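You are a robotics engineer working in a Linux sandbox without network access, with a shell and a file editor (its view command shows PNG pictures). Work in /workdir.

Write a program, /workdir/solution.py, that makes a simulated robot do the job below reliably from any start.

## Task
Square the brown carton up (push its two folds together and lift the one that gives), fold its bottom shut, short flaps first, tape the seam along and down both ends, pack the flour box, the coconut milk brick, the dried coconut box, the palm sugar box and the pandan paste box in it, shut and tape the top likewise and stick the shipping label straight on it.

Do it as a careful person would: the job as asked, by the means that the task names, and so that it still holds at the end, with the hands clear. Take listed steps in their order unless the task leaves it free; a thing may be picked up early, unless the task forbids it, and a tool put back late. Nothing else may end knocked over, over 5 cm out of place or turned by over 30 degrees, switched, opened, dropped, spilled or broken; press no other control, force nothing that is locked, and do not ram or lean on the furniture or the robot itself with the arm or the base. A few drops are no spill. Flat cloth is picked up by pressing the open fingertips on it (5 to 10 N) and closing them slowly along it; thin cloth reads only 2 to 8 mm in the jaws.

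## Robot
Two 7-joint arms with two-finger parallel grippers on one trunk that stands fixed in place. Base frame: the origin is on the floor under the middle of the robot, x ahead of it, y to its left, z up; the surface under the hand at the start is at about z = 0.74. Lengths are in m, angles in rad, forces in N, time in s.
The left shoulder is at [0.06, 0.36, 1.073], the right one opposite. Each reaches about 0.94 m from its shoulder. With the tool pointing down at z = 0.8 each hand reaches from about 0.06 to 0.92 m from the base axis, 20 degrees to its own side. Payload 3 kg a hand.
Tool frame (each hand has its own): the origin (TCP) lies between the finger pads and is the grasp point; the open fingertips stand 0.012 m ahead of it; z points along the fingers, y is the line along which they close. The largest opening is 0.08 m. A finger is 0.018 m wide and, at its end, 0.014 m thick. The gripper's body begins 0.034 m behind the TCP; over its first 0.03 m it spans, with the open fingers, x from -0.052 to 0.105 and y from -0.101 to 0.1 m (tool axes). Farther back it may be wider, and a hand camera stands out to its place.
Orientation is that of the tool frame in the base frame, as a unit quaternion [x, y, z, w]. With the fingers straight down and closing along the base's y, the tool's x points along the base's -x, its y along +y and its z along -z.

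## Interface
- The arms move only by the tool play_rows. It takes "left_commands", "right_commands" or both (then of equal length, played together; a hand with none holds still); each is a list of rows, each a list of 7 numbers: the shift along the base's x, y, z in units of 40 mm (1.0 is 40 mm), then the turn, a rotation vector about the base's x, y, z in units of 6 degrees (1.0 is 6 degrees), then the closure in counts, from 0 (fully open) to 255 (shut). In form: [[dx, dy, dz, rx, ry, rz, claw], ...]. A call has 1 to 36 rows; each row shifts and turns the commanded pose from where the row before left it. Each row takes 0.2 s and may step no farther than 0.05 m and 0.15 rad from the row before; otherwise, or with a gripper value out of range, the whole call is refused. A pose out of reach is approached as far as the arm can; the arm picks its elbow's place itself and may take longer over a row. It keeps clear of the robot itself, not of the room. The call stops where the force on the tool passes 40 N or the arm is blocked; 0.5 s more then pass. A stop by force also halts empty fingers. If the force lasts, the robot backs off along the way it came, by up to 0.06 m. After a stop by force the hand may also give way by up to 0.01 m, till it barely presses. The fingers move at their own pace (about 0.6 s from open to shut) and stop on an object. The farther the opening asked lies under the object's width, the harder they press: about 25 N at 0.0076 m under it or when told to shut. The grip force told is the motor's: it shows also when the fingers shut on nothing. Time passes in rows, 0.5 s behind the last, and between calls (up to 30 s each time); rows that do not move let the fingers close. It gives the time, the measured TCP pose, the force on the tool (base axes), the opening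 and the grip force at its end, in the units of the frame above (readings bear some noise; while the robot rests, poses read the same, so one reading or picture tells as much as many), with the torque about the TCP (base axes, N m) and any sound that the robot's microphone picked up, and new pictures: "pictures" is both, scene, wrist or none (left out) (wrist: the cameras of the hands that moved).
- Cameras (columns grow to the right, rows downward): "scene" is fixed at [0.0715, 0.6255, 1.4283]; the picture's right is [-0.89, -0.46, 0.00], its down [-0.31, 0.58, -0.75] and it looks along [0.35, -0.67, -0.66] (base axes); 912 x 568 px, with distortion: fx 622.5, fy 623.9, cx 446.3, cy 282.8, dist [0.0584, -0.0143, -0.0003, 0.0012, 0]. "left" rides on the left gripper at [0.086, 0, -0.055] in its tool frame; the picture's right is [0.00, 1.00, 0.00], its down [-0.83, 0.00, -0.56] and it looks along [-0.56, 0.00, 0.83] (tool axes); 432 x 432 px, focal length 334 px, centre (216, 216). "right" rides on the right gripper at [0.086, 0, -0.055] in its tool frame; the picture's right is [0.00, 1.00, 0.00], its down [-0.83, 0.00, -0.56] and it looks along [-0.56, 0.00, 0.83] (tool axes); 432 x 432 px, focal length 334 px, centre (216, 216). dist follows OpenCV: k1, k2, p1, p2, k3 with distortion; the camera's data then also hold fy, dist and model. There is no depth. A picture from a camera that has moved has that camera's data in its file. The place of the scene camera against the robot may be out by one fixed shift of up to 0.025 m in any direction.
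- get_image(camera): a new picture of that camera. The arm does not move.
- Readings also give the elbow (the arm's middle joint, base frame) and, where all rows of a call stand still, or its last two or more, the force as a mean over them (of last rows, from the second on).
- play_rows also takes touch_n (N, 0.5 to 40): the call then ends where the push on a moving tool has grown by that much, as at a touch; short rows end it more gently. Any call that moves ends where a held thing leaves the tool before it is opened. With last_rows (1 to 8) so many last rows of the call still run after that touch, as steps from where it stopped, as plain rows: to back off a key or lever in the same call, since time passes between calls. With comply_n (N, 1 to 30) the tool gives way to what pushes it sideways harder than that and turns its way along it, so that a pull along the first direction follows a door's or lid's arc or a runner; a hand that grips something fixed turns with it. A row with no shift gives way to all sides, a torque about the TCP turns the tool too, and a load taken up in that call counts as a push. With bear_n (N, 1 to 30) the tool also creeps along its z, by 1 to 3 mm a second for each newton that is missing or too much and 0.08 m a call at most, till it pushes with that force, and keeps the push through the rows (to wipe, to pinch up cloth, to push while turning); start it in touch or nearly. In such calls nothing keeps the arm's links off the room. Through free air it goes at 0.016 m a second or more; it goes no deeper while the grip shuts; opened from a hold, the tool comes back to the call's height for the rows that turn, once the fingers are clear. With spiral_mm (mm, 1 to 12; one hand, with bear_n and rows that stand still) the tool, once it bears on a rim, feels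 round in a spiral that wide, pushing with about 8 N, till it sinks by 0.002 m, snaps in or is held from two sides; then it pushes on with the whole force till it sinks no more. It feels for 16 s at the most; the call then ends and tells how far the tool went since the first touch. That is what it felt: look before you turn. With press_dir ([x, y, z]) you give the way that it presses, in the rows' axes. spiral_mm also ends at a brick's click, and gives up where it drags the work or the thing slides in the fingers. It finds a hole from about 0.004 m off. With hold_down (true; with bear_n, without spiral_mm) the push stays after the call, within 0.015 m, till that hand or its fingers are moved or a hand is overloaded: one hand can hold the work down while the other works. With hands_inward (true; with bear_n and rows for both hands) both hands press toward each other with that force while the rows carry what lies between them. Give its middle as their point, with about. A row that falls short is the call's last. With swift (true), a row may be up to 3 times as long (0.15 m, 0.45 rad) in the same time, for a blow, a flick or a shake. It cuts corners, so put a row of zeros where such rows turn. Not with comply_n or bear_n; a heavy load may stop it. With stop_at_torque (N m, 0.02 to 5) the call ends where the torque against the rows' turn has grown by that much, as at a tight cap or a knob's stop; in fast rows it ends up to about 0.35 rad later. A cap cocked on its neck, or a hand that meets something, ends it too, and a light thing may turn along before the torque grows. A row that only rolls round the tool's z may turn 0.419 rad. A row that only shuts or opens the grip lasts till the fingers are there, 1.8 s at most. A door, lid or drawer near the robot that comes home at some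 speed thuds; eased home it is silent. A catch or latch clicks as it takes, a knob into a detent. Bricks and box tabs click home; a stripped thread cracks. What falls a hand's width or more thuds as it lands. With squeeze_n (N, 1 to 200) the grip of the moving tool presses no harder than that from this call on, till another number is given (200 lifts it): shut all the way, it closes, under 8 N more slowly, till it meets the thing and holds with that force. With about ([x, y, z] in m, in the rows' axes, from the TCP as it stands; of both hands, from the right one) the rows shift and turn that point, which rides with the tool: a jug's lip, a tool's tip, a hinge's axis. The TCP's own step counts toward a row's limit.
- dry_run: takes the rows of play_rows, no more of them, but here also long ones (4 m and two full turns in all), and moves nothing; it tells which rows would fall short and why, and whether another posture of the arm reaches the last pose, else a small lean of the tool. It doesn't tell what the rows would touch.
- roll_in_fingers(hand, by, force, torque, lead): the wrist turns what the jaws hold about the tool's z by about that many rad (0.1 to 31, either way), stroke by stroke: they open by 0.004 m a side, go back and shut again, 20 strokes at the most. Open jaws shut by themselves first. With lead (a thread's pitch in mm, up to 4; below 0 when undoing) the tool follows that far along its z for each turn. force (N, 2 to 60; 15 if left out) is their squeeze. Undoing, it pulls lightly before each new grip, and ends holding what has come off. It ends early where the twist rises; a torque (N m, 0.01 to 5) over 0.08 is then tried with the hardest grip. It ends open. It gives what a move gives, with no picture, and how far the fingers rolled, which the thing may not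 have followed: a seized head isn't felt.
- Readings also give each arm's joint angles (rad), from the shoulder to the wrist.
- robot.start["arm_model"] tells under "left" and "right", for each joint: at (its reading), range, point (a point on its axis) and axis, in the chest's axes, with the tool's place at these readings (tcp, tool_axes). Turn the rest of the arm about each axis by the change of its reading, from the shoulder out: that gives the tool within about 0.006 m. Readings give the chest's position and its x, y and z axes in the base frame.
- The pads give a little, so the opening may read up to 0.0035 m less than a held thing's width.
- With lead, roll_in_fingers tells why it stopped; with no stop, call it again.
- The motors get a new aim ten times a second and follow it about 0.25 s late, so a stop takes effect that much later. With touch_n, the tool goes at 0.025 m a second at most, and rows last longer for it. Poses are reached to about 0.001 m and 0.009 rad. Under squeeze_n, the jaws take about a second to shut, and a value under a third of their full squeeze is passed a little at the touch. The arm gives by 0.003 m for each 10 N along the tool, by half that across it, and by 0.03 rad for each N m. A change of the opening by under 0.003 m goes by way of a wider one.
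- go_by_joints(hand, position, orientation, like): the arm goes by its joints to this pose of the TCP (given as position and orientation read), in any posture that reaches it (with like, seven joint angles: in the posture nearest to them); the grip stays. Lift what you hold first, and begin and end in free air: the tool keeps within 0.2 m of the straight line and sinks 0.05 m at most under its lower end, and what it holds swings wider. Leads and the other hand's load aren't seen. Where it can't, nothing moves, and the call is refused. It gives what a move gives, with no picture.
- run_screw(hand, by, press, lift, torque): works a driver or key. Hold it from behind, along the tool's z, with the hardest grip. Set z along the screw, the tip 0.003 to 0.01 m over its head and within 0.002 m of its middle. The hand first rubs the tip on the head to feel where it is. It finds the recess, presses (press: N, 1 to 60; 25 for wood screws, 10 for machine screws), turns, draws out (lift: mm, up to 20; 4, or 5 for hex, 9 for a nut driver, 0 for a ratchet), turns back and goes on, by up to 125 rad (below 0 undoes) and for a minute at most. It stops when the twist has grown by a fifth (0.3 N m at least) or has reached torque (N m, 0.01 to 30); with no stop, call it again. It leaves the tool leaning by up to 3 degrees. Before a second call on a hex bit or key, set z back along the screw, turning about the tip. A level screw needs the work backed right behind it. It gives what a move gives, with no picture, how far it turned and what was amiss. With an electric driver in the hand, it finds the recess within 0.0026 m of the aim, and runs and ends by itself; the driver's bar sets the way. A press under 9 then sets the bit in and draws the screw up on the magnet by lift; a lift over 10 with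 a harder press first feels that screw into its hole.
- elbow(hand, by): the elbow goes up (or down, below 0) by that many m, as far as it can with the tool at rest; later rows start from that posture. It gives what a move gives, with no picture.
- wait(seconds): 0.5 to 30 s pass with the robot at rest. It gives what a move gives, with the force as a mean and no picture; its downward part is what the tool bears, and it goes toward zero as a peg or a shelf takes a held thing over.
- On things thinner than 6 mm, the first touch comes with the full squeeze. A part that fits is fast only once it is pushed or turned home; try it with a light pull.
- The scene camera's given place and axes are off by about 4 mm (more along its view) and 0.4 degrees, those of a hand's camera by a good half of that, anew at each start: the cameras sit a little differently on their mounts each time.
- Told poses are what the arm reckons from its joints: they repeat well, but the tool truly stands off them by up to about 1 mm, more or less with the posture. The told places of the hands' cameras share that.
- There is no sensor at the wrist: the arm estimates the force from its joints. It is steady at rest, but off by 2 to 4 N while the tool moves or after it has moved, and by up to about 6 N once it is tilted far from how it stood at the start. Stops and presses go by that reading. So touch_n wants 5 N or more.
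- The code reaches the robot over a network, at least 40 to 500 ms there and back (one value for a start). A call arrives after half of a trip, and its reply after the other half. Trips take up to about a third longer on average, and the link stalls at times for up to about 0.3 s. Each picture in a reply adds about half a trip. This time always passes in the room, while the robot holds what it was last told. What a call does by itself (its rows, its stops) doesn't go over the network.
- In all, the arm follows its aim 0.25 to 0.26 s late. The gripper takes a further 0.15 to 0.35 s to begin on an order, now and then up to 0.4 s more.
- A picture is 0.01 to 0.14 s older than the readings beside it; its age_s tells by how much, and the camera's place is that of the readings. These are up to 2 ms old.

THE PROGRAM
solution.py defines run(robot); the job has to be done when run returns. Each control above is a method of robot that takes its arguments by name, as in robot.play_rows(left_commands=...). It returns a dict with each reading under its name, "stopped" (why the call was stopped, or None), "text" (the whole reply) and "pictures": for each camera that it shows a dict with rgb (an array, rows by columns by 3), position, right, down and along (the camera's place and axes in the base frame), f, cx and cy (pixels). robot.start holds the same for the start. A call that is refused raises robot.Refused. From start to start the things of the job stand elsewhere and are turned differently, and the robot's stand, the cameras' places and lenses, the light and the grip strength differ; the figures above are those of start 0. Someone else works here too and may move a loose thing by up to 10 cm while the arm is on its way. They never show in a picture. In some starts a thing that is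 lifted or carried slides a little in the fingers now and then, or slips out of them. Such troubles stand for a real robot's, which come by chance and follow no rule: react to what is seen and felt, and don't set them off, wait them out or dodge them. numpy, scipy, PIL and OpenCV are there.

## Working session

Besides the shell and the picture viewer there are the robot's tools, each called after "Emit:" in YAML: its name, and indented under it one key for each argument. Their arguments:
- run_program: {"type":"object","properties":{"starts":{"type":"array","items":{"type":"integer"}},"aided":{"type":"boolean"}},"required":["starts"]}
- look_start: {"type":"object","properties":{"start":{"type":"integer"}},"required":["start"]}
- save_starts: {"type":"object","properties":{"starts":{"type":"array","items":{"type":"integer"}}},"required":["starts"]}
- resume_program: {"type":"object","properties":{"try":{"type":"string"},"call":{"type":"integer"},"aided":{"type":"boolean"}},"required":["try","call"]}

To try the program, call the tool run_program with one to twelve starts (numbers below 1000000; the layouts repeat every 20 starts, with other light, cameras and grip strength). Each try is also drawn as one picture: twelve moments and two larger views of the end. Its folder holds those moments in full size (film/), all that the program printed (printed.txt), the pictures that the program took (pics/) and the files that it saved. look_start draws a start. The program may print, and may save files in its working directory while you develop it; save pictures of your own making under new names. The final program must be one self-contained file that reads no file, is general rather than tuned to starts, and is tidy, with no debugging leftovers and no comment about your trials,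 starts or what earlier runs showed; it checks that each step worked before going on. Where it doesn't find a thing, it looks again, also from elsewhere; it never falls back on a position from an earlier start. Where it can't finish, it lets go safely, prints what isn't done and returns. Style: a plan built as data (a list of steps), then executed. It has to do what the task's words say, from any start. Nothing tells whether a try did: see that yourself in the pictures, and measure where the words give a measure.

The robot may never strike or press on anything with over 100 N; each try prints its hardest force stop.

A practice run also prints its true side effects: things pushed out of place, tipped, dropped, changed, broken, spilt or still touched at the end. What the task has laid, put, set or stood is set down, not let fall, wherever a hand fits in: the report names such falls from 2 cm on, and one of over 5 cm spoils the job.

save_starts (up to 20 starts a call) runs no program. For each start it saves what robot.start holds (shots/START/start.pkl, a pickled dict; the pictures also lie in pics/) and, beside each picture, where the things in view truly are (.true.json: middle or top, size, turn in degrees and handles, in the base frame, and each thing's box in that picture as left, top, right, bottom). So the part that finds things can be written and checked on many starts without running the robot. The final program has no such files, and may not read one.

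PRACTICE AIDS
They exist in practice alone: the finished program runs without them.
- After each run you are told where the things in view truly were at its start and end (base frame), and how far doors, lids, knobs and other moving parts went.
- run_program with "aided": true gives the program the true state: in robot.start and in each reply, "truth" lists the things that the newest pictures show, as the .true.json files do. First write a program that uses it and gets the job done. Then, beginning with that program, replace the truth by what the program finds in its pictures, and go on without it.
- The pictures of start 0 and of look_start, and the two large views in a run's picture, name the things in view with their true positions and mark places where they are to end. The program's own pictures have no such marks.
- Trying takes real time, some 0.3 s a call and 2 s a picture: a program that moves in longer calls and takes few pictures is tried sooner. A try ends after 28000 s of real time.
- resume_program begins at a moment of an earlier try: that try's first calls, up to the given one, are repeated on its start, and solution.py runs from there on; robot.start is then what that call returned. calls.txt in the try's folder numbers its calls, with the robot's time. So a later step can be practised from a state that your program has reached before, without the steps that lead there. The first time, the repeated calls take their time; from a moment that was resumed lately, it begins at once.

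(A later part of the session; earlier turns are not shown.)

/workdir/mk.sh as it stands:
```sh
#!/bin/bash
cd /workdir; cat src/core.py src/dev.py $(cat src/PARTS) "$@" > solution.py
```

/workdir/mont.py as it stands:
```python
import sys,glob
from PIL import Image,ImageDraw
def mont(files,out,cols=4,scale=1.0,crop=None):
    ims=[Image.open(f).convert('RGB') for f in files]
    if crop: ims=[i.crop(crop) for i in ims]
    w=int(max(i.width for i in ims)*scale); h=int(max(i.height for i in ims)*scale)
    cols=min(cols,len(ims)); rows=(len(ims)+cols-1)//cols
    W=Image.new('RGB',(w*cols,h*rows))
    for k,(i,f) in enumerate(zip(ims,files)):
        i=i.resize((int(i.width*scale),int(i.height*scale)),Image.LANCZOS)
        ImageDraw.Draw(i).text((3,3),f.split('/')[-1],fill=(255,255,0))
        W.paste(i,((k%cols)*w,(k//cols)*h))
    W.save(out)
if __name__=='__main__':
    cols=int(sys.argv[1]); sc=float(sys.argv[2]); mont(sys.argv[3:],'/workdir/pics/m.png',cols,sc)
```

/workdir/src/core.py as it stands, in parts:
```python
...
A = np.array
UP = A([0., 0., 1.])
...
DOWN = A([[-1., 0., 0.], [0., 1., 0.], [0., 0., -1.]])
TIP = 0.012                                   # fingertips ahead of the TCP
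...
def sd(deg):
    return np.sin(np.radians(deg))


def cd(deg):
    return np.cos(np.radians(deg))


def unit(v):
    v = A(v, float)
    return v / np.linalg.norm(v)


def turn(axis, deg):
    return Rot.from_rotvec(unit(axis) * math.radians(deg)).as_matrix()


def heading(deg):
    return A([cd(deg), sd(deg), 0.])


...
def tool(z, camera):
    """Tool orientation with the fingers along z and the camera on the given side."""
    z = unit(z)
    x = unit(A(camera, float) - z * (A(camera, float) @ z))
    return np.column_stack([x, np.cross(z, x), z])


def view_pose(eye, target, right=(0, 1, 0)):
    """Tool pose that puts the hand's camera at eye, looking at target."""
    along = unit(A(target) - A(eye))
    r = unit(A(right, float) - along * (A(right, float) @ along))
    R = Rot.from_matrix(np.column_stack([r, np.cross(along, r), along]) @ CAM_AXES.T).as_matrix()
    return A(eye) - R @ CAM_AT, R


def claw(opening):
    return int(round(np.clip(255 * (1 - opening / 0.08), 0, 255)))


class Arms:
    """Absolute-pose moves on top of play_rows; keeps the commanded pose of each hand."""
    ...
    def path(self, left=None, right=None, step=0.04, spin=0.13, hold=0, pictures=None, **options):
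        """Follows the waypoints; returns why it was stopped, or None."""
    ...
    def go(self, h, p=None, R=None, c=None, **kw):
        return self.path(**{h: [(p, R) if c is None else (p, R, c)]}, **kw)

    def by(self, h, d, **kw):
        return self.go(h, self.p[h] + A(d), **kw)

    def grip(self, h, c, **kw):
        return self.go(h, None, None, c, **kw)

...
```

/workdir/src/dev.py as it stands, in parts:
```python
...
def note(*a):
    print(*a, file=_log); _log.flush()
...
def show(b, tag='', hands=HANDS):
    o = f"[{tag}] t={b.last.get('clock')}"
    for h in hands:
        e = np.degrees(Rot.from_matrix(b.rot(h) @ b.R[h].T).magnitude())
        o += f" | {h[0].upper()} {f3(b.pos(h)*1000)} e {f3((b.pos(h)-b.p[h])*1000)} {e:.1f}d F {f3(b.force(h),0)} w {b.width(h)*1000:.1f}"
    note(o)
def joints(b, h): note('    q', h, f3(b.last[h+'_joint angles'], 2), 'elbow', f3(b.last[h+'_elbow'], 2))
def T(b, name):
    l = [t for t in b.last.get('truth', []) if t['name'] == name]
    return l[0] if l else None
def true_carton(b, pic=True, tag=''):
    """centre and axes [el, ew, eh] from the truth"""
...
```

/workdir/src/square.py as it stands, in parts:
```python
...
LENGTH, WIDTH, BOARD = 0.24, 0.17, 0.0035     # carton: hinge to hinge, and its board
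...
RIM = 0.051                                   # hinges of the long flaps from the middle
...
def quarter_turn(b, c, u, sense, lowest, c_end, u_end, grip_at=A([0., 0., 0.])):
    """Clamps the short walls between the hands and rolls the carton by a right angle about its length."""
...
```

Emit:
resume_program:
  try: "runs/045_start4"
  call: 195
  aided: true

```text
start 4: the program ran to its end; ended at 943 s after 104 calls; force stops 0; side effects: none; picture: runs/047_start4/film.png
truly, at the start (base frame, m): brown carton middle [0.518, -0.103, 0.742], turned -90.0 degrees; flour box middle [0.556, 0.106, 0.76], turned 20.0 degrees; brown carton inside top [0.473, -0.103, 0.828], turned -90.0 degrees; coconut milk brick middle [0.492, 0.274, 0.758], turned -14.0 degrees; dried coconut box middle [0.75, 0.028, 0.759], turned -112.0 degrees; palm sugar box middle [0.741, -0.165, 0.757], turned 2.0 degrees; pandan paste box middle [0.663, 0.21, 0.757], turned -151.0 degrees; shipping label middle [0.79, 0.185, 0.815], turned -59.0 degrees; wooden pusher middle [0.603, 0.325, 0.781], turned -90.0 degrees; brown carton back top flap middle [0.612, -0.273, 0.752], turned to 0.0 degrees (shut 90.0, open 0.0); brown carton front top flap middle [0.612, -0.103, 0.742], turned to 0.0 degrees (shut 90.0, open 0.0); brown carton back wall middle [0.518, -0.273, 0.752], turned to 178.0 degrees (shut 90.0, open 0.0); brown carton left top flap middle [0.608, -0.068, 0.749], turned to 0.0 degrees (shut 90.0, open 0.0); crank handle middle [0.49, 0.376, 0.753], turned 0.0 degrees; carton leaflet middle [0.932, -0.185, 0.873], turned -90.0 degrees; brown carton left wall middle [0.518, -0.068, 0.749], turned to 2.0 degrees (shut 90.0, open 0.0)
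truly, at the end (base frame, m): brown carton middle [0.619, -0.146, 0.792], turned -91.0 degrees; pandan paste box middle [0.559, -0.15, 0.798], turned 179.0 degrees; shipping label middle [0.79, 0.185, 0.815], turned -59.0 degrees; brown carton left top flap middle [0.534, -0.066, 0.841], turned to 87.3 degrees (shut 90.0, open 0.0); brown carton right top flap middle [0.53, -0.223, 0.841], turned to 87.3 degrees (shut 90.0, open 0.0); brown carton front top flap middle [0.585, -0.146, 0.87], turned to 50.7 degrees (shut 90.0, open 0.0); brown carton back top flap middle [0.478, -0.143, 0.871], turned to 50.5 degrees (shut 90.0, open 0.0); brown carton left wall middle [0.535, -0.022, 0.792], turned to 89.9 degrees (shut 90.0, open 0.0); brown carton right wall middle [0.529, -0.266, 0.792], turned to 89.9 degrees (shut 90.0, open 0.0); brown carton back wall middle [0.445, -0.142, 0.793], turned to 90.1 degrees (shut 90.0, open 0.0); carton leaflet middle [0.932, -0.185, 0.873], turned -90.0 degrees; wooden pusher middle [0.603, 0.325, 0.781], turned -90.0 degrees; crank handle middle [0.49, 0.376, 0.753], turned 0.0 degrees
truly, parts that move: brown carton back top flap turns from 90 (shut) to 0 (open) degrees: 0 at the start, -0.3 to 86.8 on the way, 50.5 at the end; brown carton front top flap turns from 90 (shut) to 0 (open) degrees: 0 at the start, -0.2 to 88.9 on the way, 50.7 at the end; brown carton back wall turns from 90 (shut) to 0 (open) degrees: 178 at the start, 90 to 178 on the way, 90.1 at the end; brown carton left top flap turns from 90 (shut) to 0 (open) degrees: 0 at the start, 0 to 97.9 on the way, 87.3 at the end; brown carton left wall turns from 90 (shut) to 0 (open) degrees: 2 at the start, 2 to 90 on the way, 89.9 at the end; brown carton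 right top flap turns from 90 (shut) to 0 (open) degrees: 0 at the start, -2.2 to 100.7 on the way, 87.3 at the end; brown carton right wall turns from 90 (shut) to 0 (open) degrees: 90 at the start, 89.9 to 90 on the way, 89.9 at the end; brown carton right bottom flap turns from 90 (shut) to 0 (open) degrees: 89.7 at the start, 89.7 to 89.7 on the way, 89.7 at the end
```

```bash
cd /workdir; ./lg 150 | sed -E "s/'size.*'yaw'/yaw/; s/'foot.*//; s/ eh .* res//; s/ [lrfb]B=[0-9]*//g"; tail -1 runs/047*/calls.txt
```

```text
    C 534 -150 793 yaw -89.5 1 bT=1 lT=-0 rT=0 fT=0
[grip] t=649.7 | L 583 125 776 e -1 -0 0 0.4d F -1 -2 1 w 52.9
7.0
[in] t=660.0 | L 563 -128 799 e -0 -1 0 0.3d F 1 -1 2 w 52.9
STOPPED stopped in row 11 (left hand): the force on the tool changed by as much as was asked
[set] t=663.0 | L 562 -127 783 e 0 0 0 0.0d F -1 -1 0 w 52.9
    C 534 -149 793 yaw -89.6 1 bT=1 lT=-0 rT=0 fT=0
{'name': 'flour box', 'centre': [0.551, -0.125, 0.767], yaw: 0.0, 'tilt': 5, 
[beside] t=675.5 | L 564 -166 785 e 1 0 0 0.4d F 0 -2 2 w 0.0
[pushed] t=679.8 | L 563 -155 785 e 0 -0 0 0.3d F 0 -3 1 w 79.8
    C 534 -149 793 yaw -89.5 1 bT=1 lT=-0 rT=-2 fT=0
{'name': 'flour box', 'centre': [0.547, -0.074, 0.768], yaw: 10.0, 'tilt': 1, 
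[grip] t=697.8 | L 493 274 772 e 1 0 0 0.2d F -1 -2 2 w 49.9
8.7
[in] t=709.0 | L 565 -178 795 e 2 -1 0 0.3d F -0 -2 1 w 49.9
STOPPED stopped in row 9 (left hand): the force on the tool changed by as much as was asked
[set] t=711.8 | L 565 -177 781 e 0 0 0 0.0d F 0 -2 2 w 49.9
    C 534 -149 793 yaw -89.5 1 bT=1 rT=-2 fT=-0
{'name': 'coconut milk brick', 'centre': [0.565, -0.182, 0.765], yaw: 1.0, 'tilt': 8, 
[beside] t=723.8 | L 563 -132 781 e -0 -0 0 0.4d F -1 -1 1 w 0.0
[pushed] t=727.8 | L 562 -145 781 e -1 -0 0 0.3d F 0 -1 2 w 79.8
    C 536 -143 793 yaw -89.9 0 bT=0 lT=-0 rT=-1 fT=-0
{'name': 'coconut milk brick', 'centre': [0.565, -0.224, 0.766], yaw: 1.0, 'tilt': 1, 
[grip] t=748.9 | L 750 27 774 e 0 -1 0 0.1d F -1 -1 2 w 55.0
8.2
[in] t=759.8 | L 563 -150 794 e -0 -1 0 0.3d F 1 -1 1 w 55.0
STOPPED stopped in row 11 (left hand): the force on the tool changed by as much as was asked
[set] t=762.9 | L 563 -150 778 e 0 0 0 0.0d F 1 -1 2 w 55.0
    C 536 -143 793 yaw -89.9 1 bT=0 lT=-0 rT=-1 fT=-0
{'name': 'dried coconut box', 'centre': [0.564, -0.15, 0.763], yaw: -179.0, 'tilt': 0, 
[grip] t=782.8 | R 743 -164 773 e 2 1 3 0.9d F -1 0 -2 w 52.0
6.0
[in] t=792.5 | R 563 -177 830 e 0 -0 1 0.4d F 0 2 -4 w 52.0
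STOPPED stopped in row 7 (right hand): the force on the tool changed by as much as was asked
[set] t=794.9 | R 564 -177 820 e 0 0 0 0.0d F -1 1 -1 w 52.0
    C 536 -143 793 yaw -89.9 0 bT=0 lT=-0 rT=-1 fT=0
{'name': 'palm sugar box', 'centre': [0.562, -0.183, 0.8], yaw: 1.0, 'tilt': 2, 
[beside] t=807.7 | R 562 -133 814 e -0 -1 -1 0.3d F -0 1 -0 w 0.0
[pushed] t=812.7 | R 563 -144 814 e -0 -0 -2 0.3d F -1 1 2 w 79.8
    C 536 -143 793 yaw -89.9 0 bT=-0 lT=-0 rT=-1 fT=0
{'name': 'palm sugar box', 'centre': [0.562, -0.224, 0.801], yaw: 0.0, 'tilt': 1, 
[grip] t=833.1 | L 663 210 770 e 0 0 0 0.5d F 1 -2 2 w 28.1
6.5
[in] t=843.3 | L 563 -149 828 e 0 0 1 0.5d F 0 -1 2 w 27.8
STOPPED stopped in row 10 (left hand): the force on the tool changed by as much as was asked
[set] t=846.3 | L 563 -149 812 e 0 0 0 0.0d F -0 -1 2 w 27.8
    C 536 -143 793 yaw -89.9 0 bT=-0 lT=-0 rT=-1 fT=0
{'name': 'pandan paste box', 'centre': [0.563, -0.149, 0.799], yaw: -179.0, 'tilt': 0, 
    C 536 -143 793 yaw -89.9 0 bT=-0 lT=-0 rT=-1 fT=0
[tucked] t=864.8 | L 536 -46 850 e 0 -2 2 0.6d F -1 -4 8 w 31.1 | R 535 -243 849 e -1 -0 1 0.2d F 0 -3 6 w 29.9
    C 536 -143 793 yaw -89.8 1 bT=-0 lT=97 rT=100 fT=0
    C 536 -143 793 yaw -90.0 0 bT=-0 lT=58 rT=60 fT=0
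    q left -1.34 -0.96 1.82 1.61 0.94 1.34 0.35 elbow 0.08 0.08 1.24
[straddle] t=894.6 | L 486 -142 853 e 1 1 1 0.5d F 1 -0 7 w 79.8 | R 683 -309 983 e -1 -0 -2 0.3d F 0 0 -1 w 0.0
    C 535 -143 793 yaw -90.0 0 bT=-0 lT=90 rT=90 fT=0
[far] t=899.4 | L 486 -143 853 e 0 0 1 0.4d F -0 3 6 w 80.0 | R 658 -189 923 e -1 -0 -2 0.3d F 2 -2 -2 w 0.0
    q right 2.34 -1.23 -1.83 1.58 -0.51 1.38 -1.73 elbow 0.33 -0.52 1.16
[90] t=904.5 | L 486 -143 853 e -0 0 1 0.5d F 1 -2 4 w 80.0 | R 589 -188 861 e -3 0 1 0.4d F -6 -2 10 w 0.0
    C 530 -144 793 yaw -91.5 1 bT=-0 lT=90 rT=90 fT=88
    C 530 -144 793 yaw -91.5 1 bT=-0 lT=90 fT=88
[near] t=911.7 | L 412 -96 925 e -1 1 -0 0.5d F -1 1 2 w 40.9 | R 590 -189 860 e -2 0 0 0.3d F -3 -2 7 w 0.0
    q left -0.89 -0.73 1.91 2.29 1.99 0.39 -1.38 elbow -0.03 0.13 1.29
[90] t=916.9 | L 482 -96 863 e 2 1 3 0.7d F 6 -3 8 w 0.0 | R 590 -189 860 e -2 -1 1 0.3d F -1 -3 7 w 0.0
    C 532 -144 793 yaw -91.5 1 bT=86 lT=90 rT=90 fT=89
    C 532 -144 792 yaw -91.4 1 bT=50 lT=87 fT=51
299 942.7 s get_image
```

```bash
cd /workdir
ls runs/040_start4/pics runs/041_start4/pics | grep png | tr '\n' ' '; python3 mont.py 4 1 $(ls runs/040_start4/pics/*right.png | tail -2) $(ls runs/040_start4/pics/*left.png | tail -1) runs/045_start4/pics/206_right.png
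```

```text
140_scene.png 141_scene.png 151_scene.png 155_right.png 155_scene.png 160_scene.png 161_right.png 161_scene.png 163_right.png 163_scene.png 174_scene.png 175_left.png 175_scene.png ls: cannot access 'runs/040_start4/pics/*left.png': No such file or directory
```

View /workdir/pics/m.png

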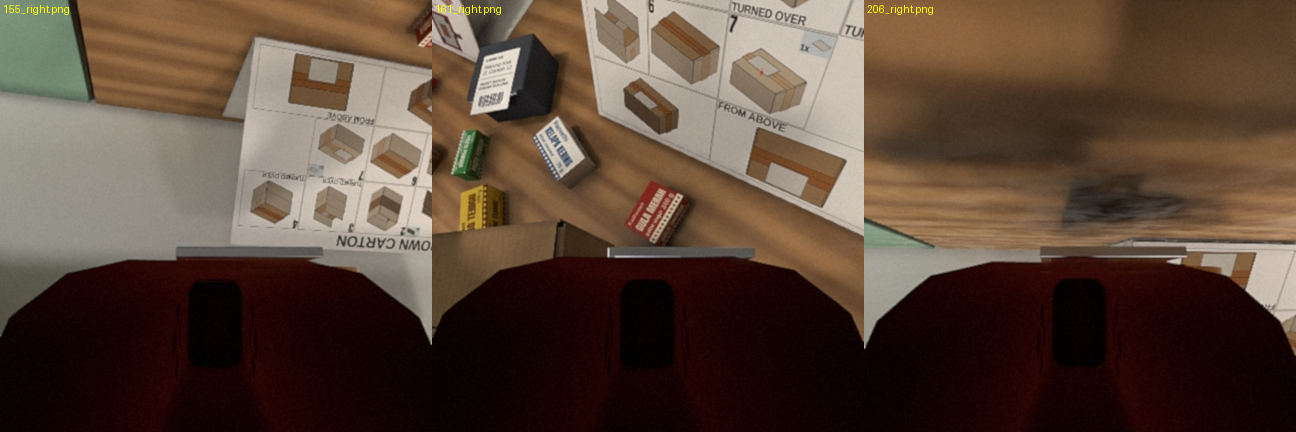

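```bash
cd /workdir; cat > src/tape.py <<'E'


ROLLER = A([0.235, -0.034, 0.])               # in the gun's frame: x to its head, z up as it lies
ROLLER_RADIUS = 0.012
TAIL = 0.06                                   # how far the tape runs down each end
GUN_GRIP = A([0.032, 0, 0.002])
GUN_WAY = A([0.58, -0.5, 1.2]), tool(heading(17) - UP, [0, -1, 0])


def gun_axes(tilt, travel):
    """The gun with its head down, leading the handle by tilt degrees."""
    x, y = travel * sd(tilt) - UP * cd(tilt), -travel * cd(tilt) - UP * sd(tilt)
    return np.column_stack([x, y, np.cross(x, y)])


def gun_grasp(pitch):
    return tool([sd(pitch), 0, -cd(pitch)], [-1, 0, 0])


def heard(b):
    l = [l for l in b.last['text'].split('\n') if 'hear' in l]
    if l: note('     ', l)


def tape_seam(b, top, t, grip, Rg):
    w = np.cross(t, UP)
    end = LENGTH / 2 + BOARD + ROLLER_RADIUS
    ride = ROLLER_RADIUS - 0.002

    def pose(s, h, tilt):
        G = gun_axes(tilt, t)
        return top + t * s + UP * h + G @ (grip - ROLLER), G @ Rg

    b.go('right', *GUN_WAY)
    b.go('right', *pose(-end - 0.05, 0.05, 20)); joints(b, 'right')
    b.go('left', top + t * 0.06 + UP * 0.12, tool(-UP, t), 0, squeeze_n=200, pictures='both')
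    b.go('left', top + t * 0.06 + UP * (TIP + 0.004), step=0.008)
    b.by('left', -UP * 0.008, step=0.002, hold=3, pictures='both'); show(b, 'hold'); true_carton(b, False)
    b.go('right', *pose(-end - 0.01, -TAIL, 20), hold=2); show(b, 'wall')
    b.go('right', *pose(-end + 0.010, -TAIL, 20), step=0.003, hold=3); show(b, 'press')
    b.go('right', *pose(-end + 0.010, -0.01, 20), step=0.004, hold=1); show(b, 'up'); heard(b)
    b.path(right=[pose(-end + ROLLER_RADIUS - 0.002 * cd(a), ride * sd(a), 20) for a in (0, 20, 45, 70, 90)], step=0.003, hold=2); show(b, 'corner'); heard(b)
    b.go('right', *pose(-0.04, ride, 20), step=0.005, hold=1); show(b, 'top'); heard(b); true_carton(b)
    b.by('left', UP * 0.1, step=0.01)
    RL = tool(-w * sd(25) - UP * cd(25), w + t * 0.5)
    b.go('left', top + w * 0.16 + t * 0.1 + UP * 0.12, RL, 255); joints(b, 'left')
    b.path(right=[pose(0.0, ride, 5), pose(0.06, ride, -15), pose(0.11, ride, -35)], step=0.008, spin=0.04, hold=1); show(b, 'end'); heard(b)
    at = top + w * 0.055 - t * 0.02 - RL[:, 2] * TIP
    b.path(left=[(at + UP * 0.04, None), (at + UP * 0.006, None)], step=0.02)
    b.go('left', at - UP * 0.001, step=0.002, hold=2); show(b, 'hold')
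    b.path(right=[pose(*q) for q in ((end - 0.012, ride, -45), (end, ride, -56), (end + 0.008, 0.006, -60), (end + 0.008, -0.008, -60),
                                     (end, -0.012, -60), (end - 0.006, -0.014, -60))], step=0.004, spin=0.04, hold=1); show(b, 'round'); heard(b)
    b.go('right', *pose(end - 0.006, -TAIL, -60), step=0.004, hold=1); show(b, 'down'); heard(b); joints(b, 'right')
    for tilt in (-44, -39, -34):
        b.go('right', *pose(end - 0.006, -TAIL, tilt), spin=0.04, hold=2); show(b, tilt); heard(b)
        if 'snap' in b.last['text']:
            break
    b.go('right', *pose(end + 0.04, -TAIL, tilt), step=0.008); heard(b)
    b.path(left=[(at + UP * 0.1 + w * 0.1, None), (A([0.6, 0.25, 1.1]), DOWN, 0)])
    b.by('right', UP * 0.15)
    b.go('right', *GUN_WAY)
E
cat > exp/t10.py <<'E'
def run(robot):
    b = Arms(robot)
    c, R = true_carton(b); u = -unit(R[:, 0] * [1, 1, 0]) * np.sign(R[1, 0])
    b.path(left=[(b.p['left'] + UP * 0.05, None)], right=[(b.p['right'] + UP * 0.05, None)], squeeze_n=200)
    quarter_turn(b, c, u, 0, 0.0535, A([0.54, -0.125, 0]), heading(-55), UP * 0.025)
    c, R = true_carton(b); u = -unit(R[:, 0] * [1, 1, 0]) * np.sign(R[1, 0]); t = -u
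    top = c + UP * (RIM + BOARD)
    hp = A([0.566, -0.521, 0.769]); G = turn(UP, 14); pg = GUN_GRIP
    b.path(right=[(b.p['right'] + UP * 0.2, None), (A([0.6, -0.45, 1.1]), turn(UP, 70) @ DOWN, 0), (hp + G @ pg + UP * 0.1, G @ gun_grasp(38))], left=[(top + t * 0.2 + UP * 0.2, None, 0)], pictures='both')
    note(T(b, 'red tape gun'))
    b.go('right', hp + G @ pg, step=0.02); b.grip('right', 255, squeeze_n=200); show(b, 'gun')
    if b.by('right', UP * 0.36, step=0.03): return
    tape_seam(b, top, t, A([0.030, 0, 0.002]), gun_grasp(45))
    b.go('right', hp + G @ pg + UP * 0.3, G @ gun_grasp(45))
    b.go('right', hp + G @ pg + UP * 0.03, G @ gun_grasp(42), step=0.03)
    b.by('right', -UP * 0.04, step=0.003, touch_n=7); show(b, 'down')
    b.grip('right', claw(0.05)); b.go('right', b.p['right'] - b.R['right'][:, 2] * 0.03 + UP * 0.05, step=0.02); b.by('right', UP * 0.2, pictures='both')
    note(T(b, 'red tape gun')); true_carton(b, False)
    b.go('left', *view_pose(A([0.74, 0.15, 1.05]), A([0.79, 0.185, 0.815])), pictures='both'); note(T(b, 'shipping label'))
    b.go('left', *view_pose(A([0.62, 0.07, 0.92]), A([0.76, 0.165, 0.80]), heading(121)), pictures='wrist')
E
./mk.sh exp/t10.py
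```

```text
(no output)
```

Emit:
resume_program:
  try: "runs/047_start4"
  call: 299
  aided: true

```text
start 4: the program did not end by itself; ended at 10509 s after 8252 calls; force stops 0; side effects: kit gun is still touched; picture: runs/048_start4/film.png
truly, at the start (base frame, m): brown carton middle [0.518, -0.103, 0.742], turned -90.0 degrees; flour box middle [0.556, 0.106, 0.76], turned 20.0 degrees; brown carton inside top [0.473, -0.103, 0.828], turned -90.0 degrees; coconut milk brick middle [0.492, 0.274, 0.758], turned -14.0 degrees; dried coconut box middle [0.75, 0.028, 0.759], turned -112.0 degrees; palm sugar box middle [0.741, -0.165, 0.757], turned 2.0 degrees; pandan paste box middle [0.663, 0.21, 0.757], turned -151.0 degrees; shipping label middle [0.79, 0.185, 0.815], turned -59.0 degrees; wooden pusher middle [0.603, 0.325, 0.781], turned -90.0 degrees; brown carton back top flap middle [0.612, -0.273, 0.752], turned to 0.0 degrees (shut 90.0, open 0.0); brown carton front top flap middle [0.612, -0.103, 0.742], turned to 0.0 degrees (shut 90.0, open 0.0); brown carton back wall middle [0.518, -0.273, 0.752], turned to 178.0 degrees (shut 90.0, open 0.0); brown carton left top flap middle [0.608, -0.068, 0.749], turned to 0.0 degrees (shut 90.0, open 0.0); crank handle middle [0.49, 0.376, 0.753], turned 0.0 degrees; carton leaflet middle [0.932, -0.185, 0.873], turned -90.0 degrees; brown carton left wall middle [0.518, -0.068, 0.749], turned to 2.0 degrees (shut 90.0, open 0.0)
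truly, at the end (base frame, m): brown carton middle [0.611, -0.075, 0.792], turned -55.0 degrees; palm sugar box middle [0.603, -0.171, 0.8], turned 36.0 degrees; shipping label middle [0.79, 0.185, 0.815], turned -59.0 degrees; red tape gun middle [0.55, -0.139, 1.002], turned -85.0 degrees; brown carton left top flap middle [0.496, -0.06, 0.839], turned to 89.7 degrees (shut 90.0, open 0.0); brown carton front top flap middle [0.576, -0.099, 0.844], turned to 89.1 degrees (shut 90.0, open 0.0); brown carton back top flap middle [0.505, -0.151, 0.844], turned to 88.9 degrees (shut 90.0, open 0.0); brown carton left wall middle [0.471, -0.025, 0.792], turned to 89.0 degrees (shut 90.0, open 0.0); brown carton right top flap middle [0.585, -0.19, 0.839], turned to 89.7 degrees (shut 90.0, open 0.0); brown carton right wall middle [0.61, -0.226, 0.792], turned to 89.0 degrees (shut 90.0, open 0.0); label feeder middle [0.813, 0.198, 0.777], turned -59.0 degrees; wooden pusher middle [0.603, 0.325, 0.781], turned -90.0 degrees; carton leaflet middle [0.932, -0.185, 0.873], turned -90.0 degrees
truly, parts that move: brown carton back top flap turns from 90 (shut) to 0 (open) degrees: 0 at the start, -0.3 to 90 on the way, 88.9 at the end; brown carton front top flap turns from 90 (shut) to 0 (open) degrees: 0 at the start, -0.2 to 90 on the way, 89.1 at the end; brown carton back wall turns from 90 (shut) to 0 (open) degrees: 178 at the start, 90 to 178 on the way, 90.1 at the end; brown carton left top flap turns from 90 (shut) to 0 (open) degrees: 0 at the start, 0 to 97.9 on the way, 89.7 at the end; brown carton left wall turns from 90 (shut) to 0 (open) degrees: 2 at the start, 2 to 90 on the way, 89 at the end; brown carton right top flap turns from 90 (shut) to 0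 (open) degrees: 0 at the start, -2.2 to 100.7 on the way, 89.7 at the end; brown carton right wall turns from 90 (shut) to 0 (open) degrees: 90 at the start, 89 to 90 on the way, 89 at the end; brown carton right bottom flap turns from 90 (shut) to 0 (open) degrees: 89.7 at the start, 89.7 to 89.7 on the way, 89.7 at the end
```

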